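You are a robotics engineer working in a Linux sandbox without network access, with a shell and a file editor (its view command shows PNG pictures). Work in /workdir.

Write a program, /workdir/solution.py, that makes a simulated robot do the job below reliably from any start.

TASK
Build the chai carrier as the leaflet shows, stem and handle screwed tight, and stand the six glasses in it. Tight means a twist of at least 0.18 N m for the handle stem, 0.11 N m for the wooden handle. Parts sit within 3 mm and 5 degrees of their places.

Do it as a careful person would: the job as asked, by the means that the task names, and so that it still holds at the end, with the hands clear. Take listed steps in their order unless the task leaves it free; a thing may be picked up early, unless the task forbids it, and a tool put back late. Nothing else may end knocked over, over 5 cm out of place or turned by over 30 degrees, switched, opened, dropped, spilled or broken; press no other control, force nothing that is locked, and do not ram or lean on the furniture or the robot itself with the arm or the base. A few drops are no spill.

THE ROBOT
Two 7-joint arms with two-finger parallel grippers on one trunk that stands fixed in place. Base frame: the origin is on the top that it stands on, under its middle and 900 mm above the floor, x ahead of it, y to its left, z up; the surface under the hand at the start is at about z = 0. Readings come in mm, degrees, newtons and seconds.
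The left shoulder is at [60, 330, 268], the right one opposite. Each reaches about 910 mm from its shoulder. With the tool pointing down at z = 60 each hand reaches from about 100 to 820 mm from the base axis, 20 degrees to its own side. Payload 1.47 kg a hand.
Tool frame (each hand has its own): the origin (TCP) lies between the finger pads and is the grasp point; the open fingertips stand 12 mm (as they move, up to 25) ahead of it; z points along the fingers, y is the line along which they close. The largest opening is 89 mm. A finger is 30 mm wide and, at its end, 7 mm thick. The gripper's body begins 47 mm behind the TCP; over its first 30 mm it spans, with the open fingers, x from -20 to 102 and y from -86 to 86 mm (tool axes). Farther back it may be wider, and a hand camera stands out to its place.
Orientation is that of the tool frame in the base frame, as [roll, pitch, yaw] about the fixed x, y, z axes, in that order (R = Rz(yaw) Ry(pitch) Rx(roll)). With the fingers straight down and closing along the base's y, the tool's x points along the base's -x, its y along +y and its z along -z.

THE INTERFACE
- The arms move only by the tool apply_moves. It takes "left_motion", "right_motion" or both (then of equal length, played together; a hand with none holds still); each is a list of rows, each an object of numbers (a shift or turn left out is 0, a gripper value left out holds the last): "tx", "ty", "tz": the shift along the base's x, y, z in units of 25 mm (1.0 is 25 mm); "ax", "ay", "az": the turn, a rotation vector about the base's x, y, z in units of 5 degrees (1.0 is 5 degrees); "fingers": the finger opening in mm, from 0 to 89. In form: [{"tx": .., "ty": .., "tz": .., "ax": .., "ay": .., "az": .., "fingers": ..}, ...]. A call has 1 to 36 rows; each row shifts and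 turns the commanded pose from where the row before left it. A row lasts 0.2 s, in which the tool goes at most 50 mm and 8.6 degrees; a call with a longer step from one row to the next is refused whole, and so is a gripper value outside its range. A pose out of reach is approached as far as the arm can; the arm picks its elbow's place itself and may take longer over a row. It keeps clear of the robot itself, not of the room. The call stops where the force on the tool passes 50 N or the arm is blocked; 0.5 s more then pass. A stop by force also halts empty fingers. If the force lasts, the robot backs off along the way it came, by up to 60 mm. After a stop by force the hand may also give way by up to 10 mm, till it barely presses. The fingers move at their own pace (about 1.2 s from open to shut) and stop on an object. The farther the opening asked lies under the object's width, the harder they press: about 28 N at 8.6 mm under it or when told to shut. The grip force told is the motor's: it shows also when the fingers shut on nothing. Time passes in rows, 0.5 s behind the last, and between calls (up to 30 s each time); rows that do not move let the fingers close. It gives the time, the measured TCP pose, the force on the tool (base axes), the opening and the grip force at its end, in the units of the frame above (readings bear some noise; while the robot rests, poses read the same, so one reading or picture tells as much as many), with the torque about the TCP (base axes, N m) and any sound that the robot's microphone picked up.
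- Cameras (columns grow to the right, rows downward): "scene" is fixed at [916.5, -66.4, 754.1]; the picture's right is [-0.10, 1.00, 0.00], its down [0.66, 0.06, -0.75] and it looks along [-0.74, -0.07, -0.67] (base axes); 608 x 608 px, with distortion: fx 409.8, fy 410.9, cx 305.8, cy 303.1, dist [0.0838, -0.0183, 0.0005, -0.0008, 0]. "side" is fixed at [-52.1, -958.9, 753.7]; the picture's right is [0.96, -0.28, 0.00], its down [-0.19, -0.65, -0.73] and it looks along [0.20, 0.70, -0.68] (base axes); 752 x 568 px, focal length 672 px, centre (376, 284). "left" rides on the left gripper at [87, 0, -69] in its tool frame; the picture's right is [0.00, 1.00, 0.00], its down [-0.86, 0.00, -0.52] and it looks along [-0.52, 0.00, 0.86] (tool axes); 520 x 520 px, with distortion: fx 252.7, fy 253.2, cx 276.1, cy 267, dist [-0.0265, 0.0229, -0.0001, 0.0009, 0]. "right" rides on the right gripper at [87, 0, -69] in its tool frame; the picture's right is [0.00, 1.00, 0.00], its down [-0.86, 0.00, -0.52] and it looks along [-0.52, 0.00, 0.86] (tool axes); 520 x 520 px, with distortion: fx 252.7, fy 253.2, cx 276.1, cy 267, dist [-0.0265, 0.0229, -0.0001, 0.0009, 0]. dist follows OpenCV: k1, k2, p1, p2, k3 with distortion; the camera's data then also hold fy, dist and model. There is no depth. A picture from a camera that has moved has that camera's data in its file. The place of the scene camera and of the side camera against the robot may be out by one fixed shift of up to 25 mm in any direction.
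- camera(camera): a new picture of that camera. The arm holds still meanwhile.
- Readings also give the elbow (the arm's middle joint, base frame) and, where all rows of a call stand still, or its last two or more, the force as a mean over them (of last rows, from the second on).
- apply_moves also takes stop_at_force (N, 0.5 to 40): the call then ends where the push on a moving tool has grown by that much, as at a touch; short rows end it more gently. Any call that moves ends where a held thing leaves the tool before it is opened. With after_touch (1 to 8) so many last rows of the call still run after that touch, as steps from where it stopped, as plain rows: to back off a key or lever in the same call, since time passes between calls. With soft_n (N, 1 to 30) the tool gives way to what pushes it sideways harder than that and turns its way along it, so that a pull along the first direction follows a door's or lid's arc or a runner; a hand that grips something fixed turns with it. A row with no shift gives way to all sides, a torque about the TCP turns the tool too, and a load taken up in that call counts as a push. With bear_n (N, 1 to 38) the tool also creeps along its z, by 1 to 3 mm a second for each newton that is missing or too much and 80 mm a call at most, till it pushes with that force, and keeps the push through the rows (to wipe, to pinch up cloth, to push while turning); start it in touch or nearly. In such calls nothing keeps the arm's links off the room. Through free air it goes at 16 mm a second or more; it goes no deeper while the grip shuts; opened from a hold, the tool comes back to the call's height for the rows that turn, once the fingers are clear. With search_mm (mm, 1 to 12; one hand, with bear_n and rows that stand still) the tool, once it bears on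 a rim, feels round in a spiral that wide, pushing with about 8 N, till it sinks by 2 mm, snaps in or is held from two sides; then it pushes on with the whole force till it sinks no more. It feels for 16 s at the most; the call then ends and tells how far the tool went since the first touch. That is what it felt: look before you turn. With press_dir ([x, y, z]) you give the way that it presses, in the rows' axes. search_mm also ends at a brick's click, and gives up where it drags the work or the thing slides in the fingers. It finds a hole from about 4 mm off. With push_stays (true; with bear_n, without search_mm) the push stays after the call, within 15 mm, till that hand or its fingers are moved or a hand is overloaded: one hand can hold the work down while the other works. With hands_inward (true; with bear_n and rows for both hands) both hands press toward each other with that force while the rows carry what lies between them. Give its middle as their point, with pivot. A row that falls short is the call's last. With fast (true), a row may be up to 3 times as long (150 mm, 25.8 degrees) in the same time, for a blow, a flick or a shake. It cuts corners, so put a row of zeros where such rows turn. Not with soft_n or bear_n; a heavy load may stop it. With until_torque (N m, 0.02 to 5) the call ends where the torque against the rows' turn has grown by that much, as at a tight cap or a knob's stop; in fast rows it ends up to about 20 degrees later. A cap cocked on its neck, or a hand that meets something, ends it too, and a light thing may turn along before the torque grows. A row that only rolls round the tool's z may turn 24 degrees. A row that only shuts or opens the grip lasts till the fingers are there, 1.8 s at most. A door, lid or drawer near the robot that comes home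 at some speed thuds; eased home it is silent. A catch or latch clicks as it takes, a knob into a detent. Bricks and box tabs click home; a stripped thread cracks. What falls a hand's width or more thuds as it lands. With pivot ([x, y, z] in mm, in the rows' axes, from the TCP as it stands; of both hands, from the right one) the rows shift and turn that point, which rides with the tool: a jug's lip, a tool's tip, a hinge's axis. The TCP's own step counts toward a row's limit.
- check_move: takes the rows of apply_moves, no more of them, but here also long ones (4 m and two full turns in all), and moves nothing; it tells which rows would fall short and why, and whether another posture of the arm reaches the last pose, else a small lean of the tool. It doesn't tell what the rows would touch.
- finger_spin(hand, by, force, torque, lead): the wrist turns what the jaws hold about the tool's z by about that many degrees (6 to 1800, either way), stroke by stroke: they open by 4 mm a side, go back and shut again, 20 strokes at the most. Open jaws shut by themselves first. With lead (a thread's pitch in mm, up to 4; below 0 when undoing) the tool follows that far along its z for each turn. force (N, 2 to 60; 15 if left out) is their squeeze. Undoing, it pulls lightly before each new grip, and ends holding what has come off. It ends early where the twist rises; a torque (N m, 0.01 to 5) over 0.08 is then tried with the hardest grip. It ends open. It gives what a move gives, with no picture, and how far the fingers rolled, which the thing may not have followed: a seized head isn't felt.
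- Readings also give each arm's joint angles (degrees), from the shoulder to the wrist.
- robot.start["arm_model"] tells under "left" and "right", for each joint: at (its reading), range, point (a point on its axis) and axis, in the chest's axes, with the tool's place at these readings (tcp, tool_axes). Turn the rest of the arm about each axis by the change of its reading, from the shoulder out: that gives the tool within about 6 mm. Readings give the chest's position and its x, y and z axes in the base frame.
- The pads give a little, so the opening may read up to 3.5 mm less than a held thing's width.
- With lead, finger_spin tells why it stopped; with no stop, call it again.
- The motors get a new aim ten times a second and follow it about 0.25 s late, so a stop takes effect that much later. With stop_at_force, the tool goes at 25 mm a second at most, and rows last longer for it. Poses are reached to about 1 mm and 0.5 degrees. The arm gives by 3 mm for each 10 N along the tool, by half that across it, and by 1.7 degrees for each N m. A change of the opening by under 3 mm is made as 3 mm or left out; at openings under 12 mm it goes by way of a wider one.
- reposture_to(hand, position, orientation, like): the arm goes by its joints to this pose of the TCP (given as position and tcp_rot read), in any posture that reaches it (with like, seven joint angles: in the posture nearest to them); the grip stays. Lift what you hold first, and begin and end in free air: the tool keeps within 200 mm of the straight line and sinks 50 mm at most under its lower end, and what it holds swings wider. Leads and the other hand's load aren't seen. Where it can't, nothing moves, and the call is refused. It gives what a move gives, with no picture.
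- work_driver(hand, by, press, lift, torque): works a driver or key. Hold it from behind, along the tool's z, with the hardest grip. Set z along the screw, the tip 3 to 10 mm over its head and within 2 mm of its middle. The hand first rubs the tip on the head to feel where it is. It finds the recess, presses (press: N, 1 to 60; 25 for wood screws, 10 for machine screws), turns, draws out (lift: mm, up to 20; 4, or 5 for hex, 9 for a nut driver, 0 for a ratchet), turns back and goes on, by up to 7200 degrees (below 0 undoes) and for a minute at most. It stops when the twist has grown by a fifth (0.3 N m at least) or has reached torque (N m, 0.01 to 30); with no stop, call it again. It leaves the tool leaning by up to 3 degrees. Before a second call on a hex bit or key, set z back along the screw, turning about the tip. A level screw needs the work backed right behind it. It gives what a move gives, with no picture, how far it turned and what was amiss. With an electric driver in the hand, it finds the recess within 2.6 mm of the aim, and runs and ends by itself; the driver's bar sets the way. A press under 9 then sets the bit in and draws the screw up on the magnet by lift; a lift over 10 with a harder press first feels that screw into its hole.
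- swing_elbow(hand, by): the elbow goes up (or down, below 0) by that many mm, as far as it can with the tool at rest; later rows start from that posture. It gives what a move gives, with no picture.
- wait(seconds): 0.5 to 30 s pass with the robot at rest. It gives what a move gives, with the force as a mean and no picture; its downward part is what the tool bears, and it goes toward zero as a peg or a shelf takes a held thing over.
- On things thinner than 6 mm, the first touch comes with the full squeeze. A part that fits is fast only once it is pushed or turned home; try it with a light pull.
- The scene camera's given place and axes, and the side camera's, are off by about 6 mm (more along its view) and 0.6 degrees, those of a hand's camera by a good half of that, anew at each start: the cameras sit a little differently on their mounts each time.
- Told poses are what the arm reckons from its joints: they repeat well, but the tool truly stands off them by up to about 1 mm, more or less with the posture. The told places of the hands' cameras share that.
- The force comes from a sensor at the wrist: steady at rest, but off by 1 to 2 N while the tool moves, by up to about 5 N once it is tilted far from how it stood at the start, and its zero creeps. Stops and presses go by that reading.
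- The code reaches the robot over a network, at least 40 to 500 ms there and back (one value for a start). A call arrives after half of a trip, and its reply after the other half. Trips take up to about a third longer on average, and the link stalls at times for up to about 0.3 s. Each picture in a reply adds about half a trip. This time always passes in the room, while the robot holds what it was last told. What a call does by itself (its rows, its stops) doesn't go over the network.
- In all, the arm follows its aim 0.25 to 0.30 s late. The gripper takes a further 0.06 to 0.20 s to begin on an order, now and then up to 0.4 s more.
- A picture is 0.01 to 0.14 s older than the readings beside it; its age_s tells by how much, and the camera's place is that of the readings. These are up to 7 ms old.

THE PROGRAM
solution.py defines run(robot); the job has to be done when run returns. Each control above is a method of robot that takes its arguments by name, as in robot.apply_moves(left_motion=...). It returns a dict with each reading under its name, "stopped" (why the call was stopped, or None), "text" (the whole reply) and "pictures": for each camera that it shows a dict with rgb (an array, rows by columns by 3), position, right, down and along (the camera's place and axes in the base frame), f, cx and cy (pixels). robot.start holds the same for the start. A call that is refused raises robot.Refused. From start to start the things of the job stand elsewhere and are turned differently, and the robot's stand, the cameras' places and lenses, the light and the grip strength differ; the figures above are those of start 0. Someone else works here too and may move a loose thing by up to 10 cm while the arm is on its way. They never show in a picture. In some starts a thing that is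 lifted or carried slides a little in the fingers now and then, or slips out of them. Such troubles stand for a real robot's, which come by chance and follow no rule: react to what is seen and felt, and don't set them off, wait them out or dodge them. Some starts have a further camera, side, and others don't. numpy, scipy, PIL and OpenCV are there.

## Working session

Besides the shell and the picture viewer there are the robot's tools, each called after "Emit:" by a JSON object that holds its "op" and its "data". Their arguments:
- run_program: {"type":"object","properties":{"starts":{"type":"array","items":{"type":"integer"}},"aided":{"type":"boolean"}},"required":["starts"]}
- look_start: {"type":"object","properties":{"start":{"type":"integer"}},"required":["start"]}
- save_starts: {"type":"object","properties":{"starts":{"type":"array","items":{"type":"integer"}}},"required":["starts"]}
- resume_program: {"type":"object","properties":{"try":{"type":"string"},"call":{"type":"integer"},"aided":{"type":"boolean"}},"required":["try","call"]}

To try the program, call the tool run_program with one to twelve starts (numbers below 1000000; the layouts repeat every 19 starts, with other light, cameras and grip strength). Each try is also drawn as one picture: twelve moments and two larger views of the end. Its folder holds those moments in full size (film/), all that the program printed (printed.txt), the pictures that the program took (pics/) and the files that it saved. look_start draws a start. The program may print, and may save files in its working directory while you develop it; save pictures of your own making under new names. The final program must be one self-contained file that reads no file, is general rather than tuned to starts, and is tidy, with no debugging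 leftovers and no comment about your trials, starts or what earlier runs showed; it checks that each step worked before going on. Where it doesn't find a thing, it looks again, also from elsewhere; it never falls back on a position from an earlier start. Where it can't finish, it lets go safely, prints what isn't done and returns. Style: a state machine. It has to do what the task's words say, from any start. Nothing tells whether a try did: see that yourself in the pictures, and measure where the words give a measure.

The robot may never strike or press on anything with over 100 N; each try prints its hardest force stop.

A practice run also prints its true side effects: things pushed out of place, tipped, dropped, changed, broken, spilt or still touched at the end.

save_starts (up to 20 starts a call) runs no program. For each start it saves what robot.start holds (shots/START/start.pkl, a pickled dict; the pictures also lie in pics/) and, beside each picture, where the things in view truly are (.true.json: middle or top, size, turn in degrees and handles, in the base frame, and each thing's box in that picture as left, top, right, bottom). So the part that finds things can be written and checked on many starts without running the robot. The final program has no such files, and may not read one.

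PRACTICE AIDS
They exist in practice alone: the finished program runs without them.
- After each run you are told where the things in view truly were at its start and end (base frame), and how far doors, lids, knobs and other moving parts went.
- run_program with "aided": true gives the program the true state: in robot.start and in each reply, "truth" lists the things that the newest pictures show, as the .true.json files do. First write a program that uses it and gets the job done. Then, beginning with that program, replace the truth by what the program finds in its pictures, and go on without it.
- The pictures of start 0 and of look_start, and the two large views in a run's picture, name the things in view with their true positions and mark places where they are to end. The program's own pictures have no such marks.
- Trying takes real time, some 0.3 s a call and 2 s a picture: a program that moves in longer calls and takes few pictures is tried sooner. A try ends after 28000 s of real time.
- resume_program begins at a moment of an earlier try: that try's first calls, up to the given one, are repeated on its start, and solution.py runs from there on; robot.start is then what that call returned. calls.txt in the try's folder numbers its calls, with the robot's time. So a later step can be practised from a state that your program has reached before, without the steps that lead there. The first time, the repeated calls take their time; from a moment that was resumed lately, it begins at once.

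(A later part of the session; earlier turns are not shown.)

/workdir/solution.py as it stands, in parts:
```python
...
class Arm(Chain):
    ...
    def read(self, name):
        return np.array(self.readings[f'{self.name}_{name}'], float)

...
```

Emit:
{"op": "resume_program", "data": {"try": "073_start457", "call": 200, "aided": true}}

```text
start 457: the program ran to its end; ended at 359 s after 1 calls; force stops 0; side effects: cc plate is still touched; picture: runs/077_start457/film.png
truly, at the start (base frame, mm): carrier base middle [206.0, -33.0, 39.0], turned -173.0 degrees; glass rack middle [222.0, -336.0, 23.0], turned -91.0 degrees; brass pillar middle [429.0, -180.0, 36.0], turned 90.0 degrees; brass pillar middle [429.0, -220.0, 36.0], turned 90.0 degrees; brass pillar middle [429.0, -260.0, 36.0], turned 90.0 degrees; brass pillar middle [429.0, -300.0, 36.0], turned 90.0 degrees; chai glass middle [396.0, 75.0, 43.0], turned 90.0 degrees; chai glass middle [301.0, 186.0, 43.0], turned -166.0 degrees; chai glass middle [186.0, 291.0, 43.0], turned 4.0 degrees; chai glass middle [387.0, 257.0, 43.0], turned 81.0 degrees; chai glass middle [375.0, 359.0, 43.0], turned 23.0 degrees; chai glass middle [275.0, 308.0, 43.0], turned 96.0 degrees; handle stem middle [110.0, 147.0, 13.0], turned 11.0 degrees; wooden handle middle [429.0, -352.0, 32.0], turned 0.0 degrees; leaflet middle [586.0, 226.0, 133.0], turned -85.0 degrees; parts board middle [429.0, -270.0, 12.0], turned -90.0 degrees
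truly, at the end (base frame, mm): carrier base middle [218.0, -33.0, 39.0], turned 178.0 degrees; glass rack middle [219.0, -32.0, 64.0], turned -2.0 degrees; brass pillar middle [334.0, -108.0, 36.0], turned 125.0 degrees; brass pillar middle [339.0, 35.0, 36.0], turned 115.0 degrees; brass pillar middle [102.0, 43.0, 36.0], turned -166.0 degrees; brass pillar middle [98.0, -101.0, 36.0], turned 167.0 degrees; chai glass middle [396.0, 75.0, 43.0], turned 90.0 degrees; chai glass middle [301.0, 186.0, 43.0], turned -166.0 degrees; chai glass middle [186.0, 291.0, 43.0], turned 4.0 degrees; chai glass middle [387.0, 257.0, 43.0], turned 81.0 degrees; chai glass middle [375.0, 359.0, 43.0], turned 23.0 degrees; chai glass middle [275.0, 308.0, 43.0], turned 96.0 degrees; handle stem middle [199.0, 136.0, 45.0], turned -58.0 degrees; wooden handle middle [429.0, -352.0, 32.0], turned 0.0 degrees; parts board middle [429.0, -270.0, 12.0], turned -90.0 degrees; plate rest middle [222.0, -335.0, 10.0], turned -91.0 degrees
truly, parts that move: spray bottle trigger turns from 0 (shut) to 20 (open) degrees: -0 at the start, -0 to -0 on the way, -0 at the end
stopped: None | widths 27.7 43.2 | L [72.0, 652.4, 349.3] R [300.3, -34.8, 70.4] [-3.9, -5.6, 18.1] [-0.14, -0.31, 0.0] []
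[('glass rack', [219.0, -32.0, 64.0], 2), ('brass pillar', [334.0, -108.0, 36.0], 2)]
```

Emit:
{"op": "resume_program", "data": {"try": "073_start458", "call": 65, "aided": true}}

```text
start 458: the program ran to its end; ended at 135 s after 1 calls; force stops 0; side effects: none; picture: runs/078_start458/film.png
truly, at the start (base frame, mm): carrier base middle [224.0, -250.0, 39.0], turned -90.0 degrees; glass rack middle [133.0, -550.0, 23.0], turned -99.0 degrees; brass pillar middle [379.0, -430.0, 36.0], turned 90.0 degrees; brass pillar middle [379.0, -470.0, 36.0], turned 90.0 degrees; brass pillar middle [379.0, -510.0, 36.0], turned 90.0 degrees; brass pillar middle [379.0, -550.0, 36.0], turned 90.0 degrees; chai glass middle [362.0, -279.0, 43.0], turned 113.0 degrees; chai glass middle [288.0, -67.0, 43.0], turned -70.0 degrees; chai glass middle [48.0, -233.0, 43.0], turned 19.0 degrees; chai glass middle [359.0, 25.0, 43.0], turned 133.0 degrees; chai glass middle [366.0, 123.0, 43.0], turned -93.0 degrees; chai glass middle [215.0, 155.0, 43.0], turned 175.0 degrees; handle stem middle [149.0, 40.0, 13.0], turned -113.0 degrees; wooden handle middle [379.0, -602.0, 32.0], turned 0.0 degrees; spray bottle trigger middle [717.0, -144.0, 225.0], turned to -0.0 degrees (shut 0.0, open 20.0); watering can middle [600.0, -470.0, 105.0], turned 160.0 degrees
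truly, at the end (base frame, mm): carrier base middle [286.0, -250.0, 39.0], turned -90.0 degrees; glass rack middle [133.0, -550.0, 23.0], turned -99.0 degrees; brass pillar middle [379.0, -430.0, 36.0], turned 90.0 degrees; brass pillar middle [379.0, -470.0, 36.0], turned 90.0 degrees; brass pillar middle [379.0, -510.0, 36.0], turned 90.0 degrees; brass pillar middle [379.0, -550.0, 36.0], turned 90.0 degrees; chai glass middle [259.0, 60.0, 43.0], turned -127.0 degrees; chai glass middle [288.0, -67.0, 43.0], turned -70.0 degrees; chai glass middle [48.0, -233.0, 43.0], turned 19.0 degrees; chai glass middle [359.0, 25.0, 43.0], turned 133.0 degrees; chai glass middle [366.0, 123.0, 43.0], turned -93.0 degrees; chai glass middle [215.0, 155.0, 43.0], turned 175.0 degrees; handle stem middle [149.0, 40.0, 13.0], turned -113.0 degrees; wooden handle middle [379.0, -602.0, 32.0], turned 0.0 degrees; plate rest middle [133.0, -550.0, 10.0], turned -99.0 degrees; parts board middle [379.0, -520.0, 12.0], turned -90.0 degrees
truly, parts that move: spray bottle trigger turns from 0 (shut) to 20 (open) degrees: -0 at the start, -0 to -0 on the way, -0 at the end
stopped: None | widths 88.7 9.9 | L [71.2, 652.4, 348.6] R [223.1, -250.5, 93.7] [0.1, 0.2, 0.1] [0.0, 0.04, -0.01] []
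[('handle stem', [149.0, 40.0, 13.0], 91)]
```

```bash
cd /workdir && cp dev/final_073.py solution.py && cmp solution.py <(cat src/*.py) && echo restored
```

```text
restored
```

```bash
cd /workdir && cmp solution.py dev/final_073.py && echo identical; grep -nE "open\(|pickle|truth|print\(|import |start [0-9]|TODO" solution.py | cut -c1-130; python -c "
ns={};exec(open('solution.py').read(),ns);print(callable(ns['run']))"
```

```text
identical
5:from collections import namedtuple
6:from contextlib import suppress
7:from copy import copy
9:import cv2
10:import numpy as np
11:from scipy.ndimage import gaussian_filter, map_coordinates
12:from scipy.sparse.csgraph import dijkstra
13:from scipy.spatial.transform import Rotation
1812:        print('The chai carrier is built and the six glasses stand in it.')
1839:        print('Not done:', ', '.join(left) or 'parking the arms')
1840:        print('Last troubles:', '; '.join(self.troubles[-3:]))
True
```

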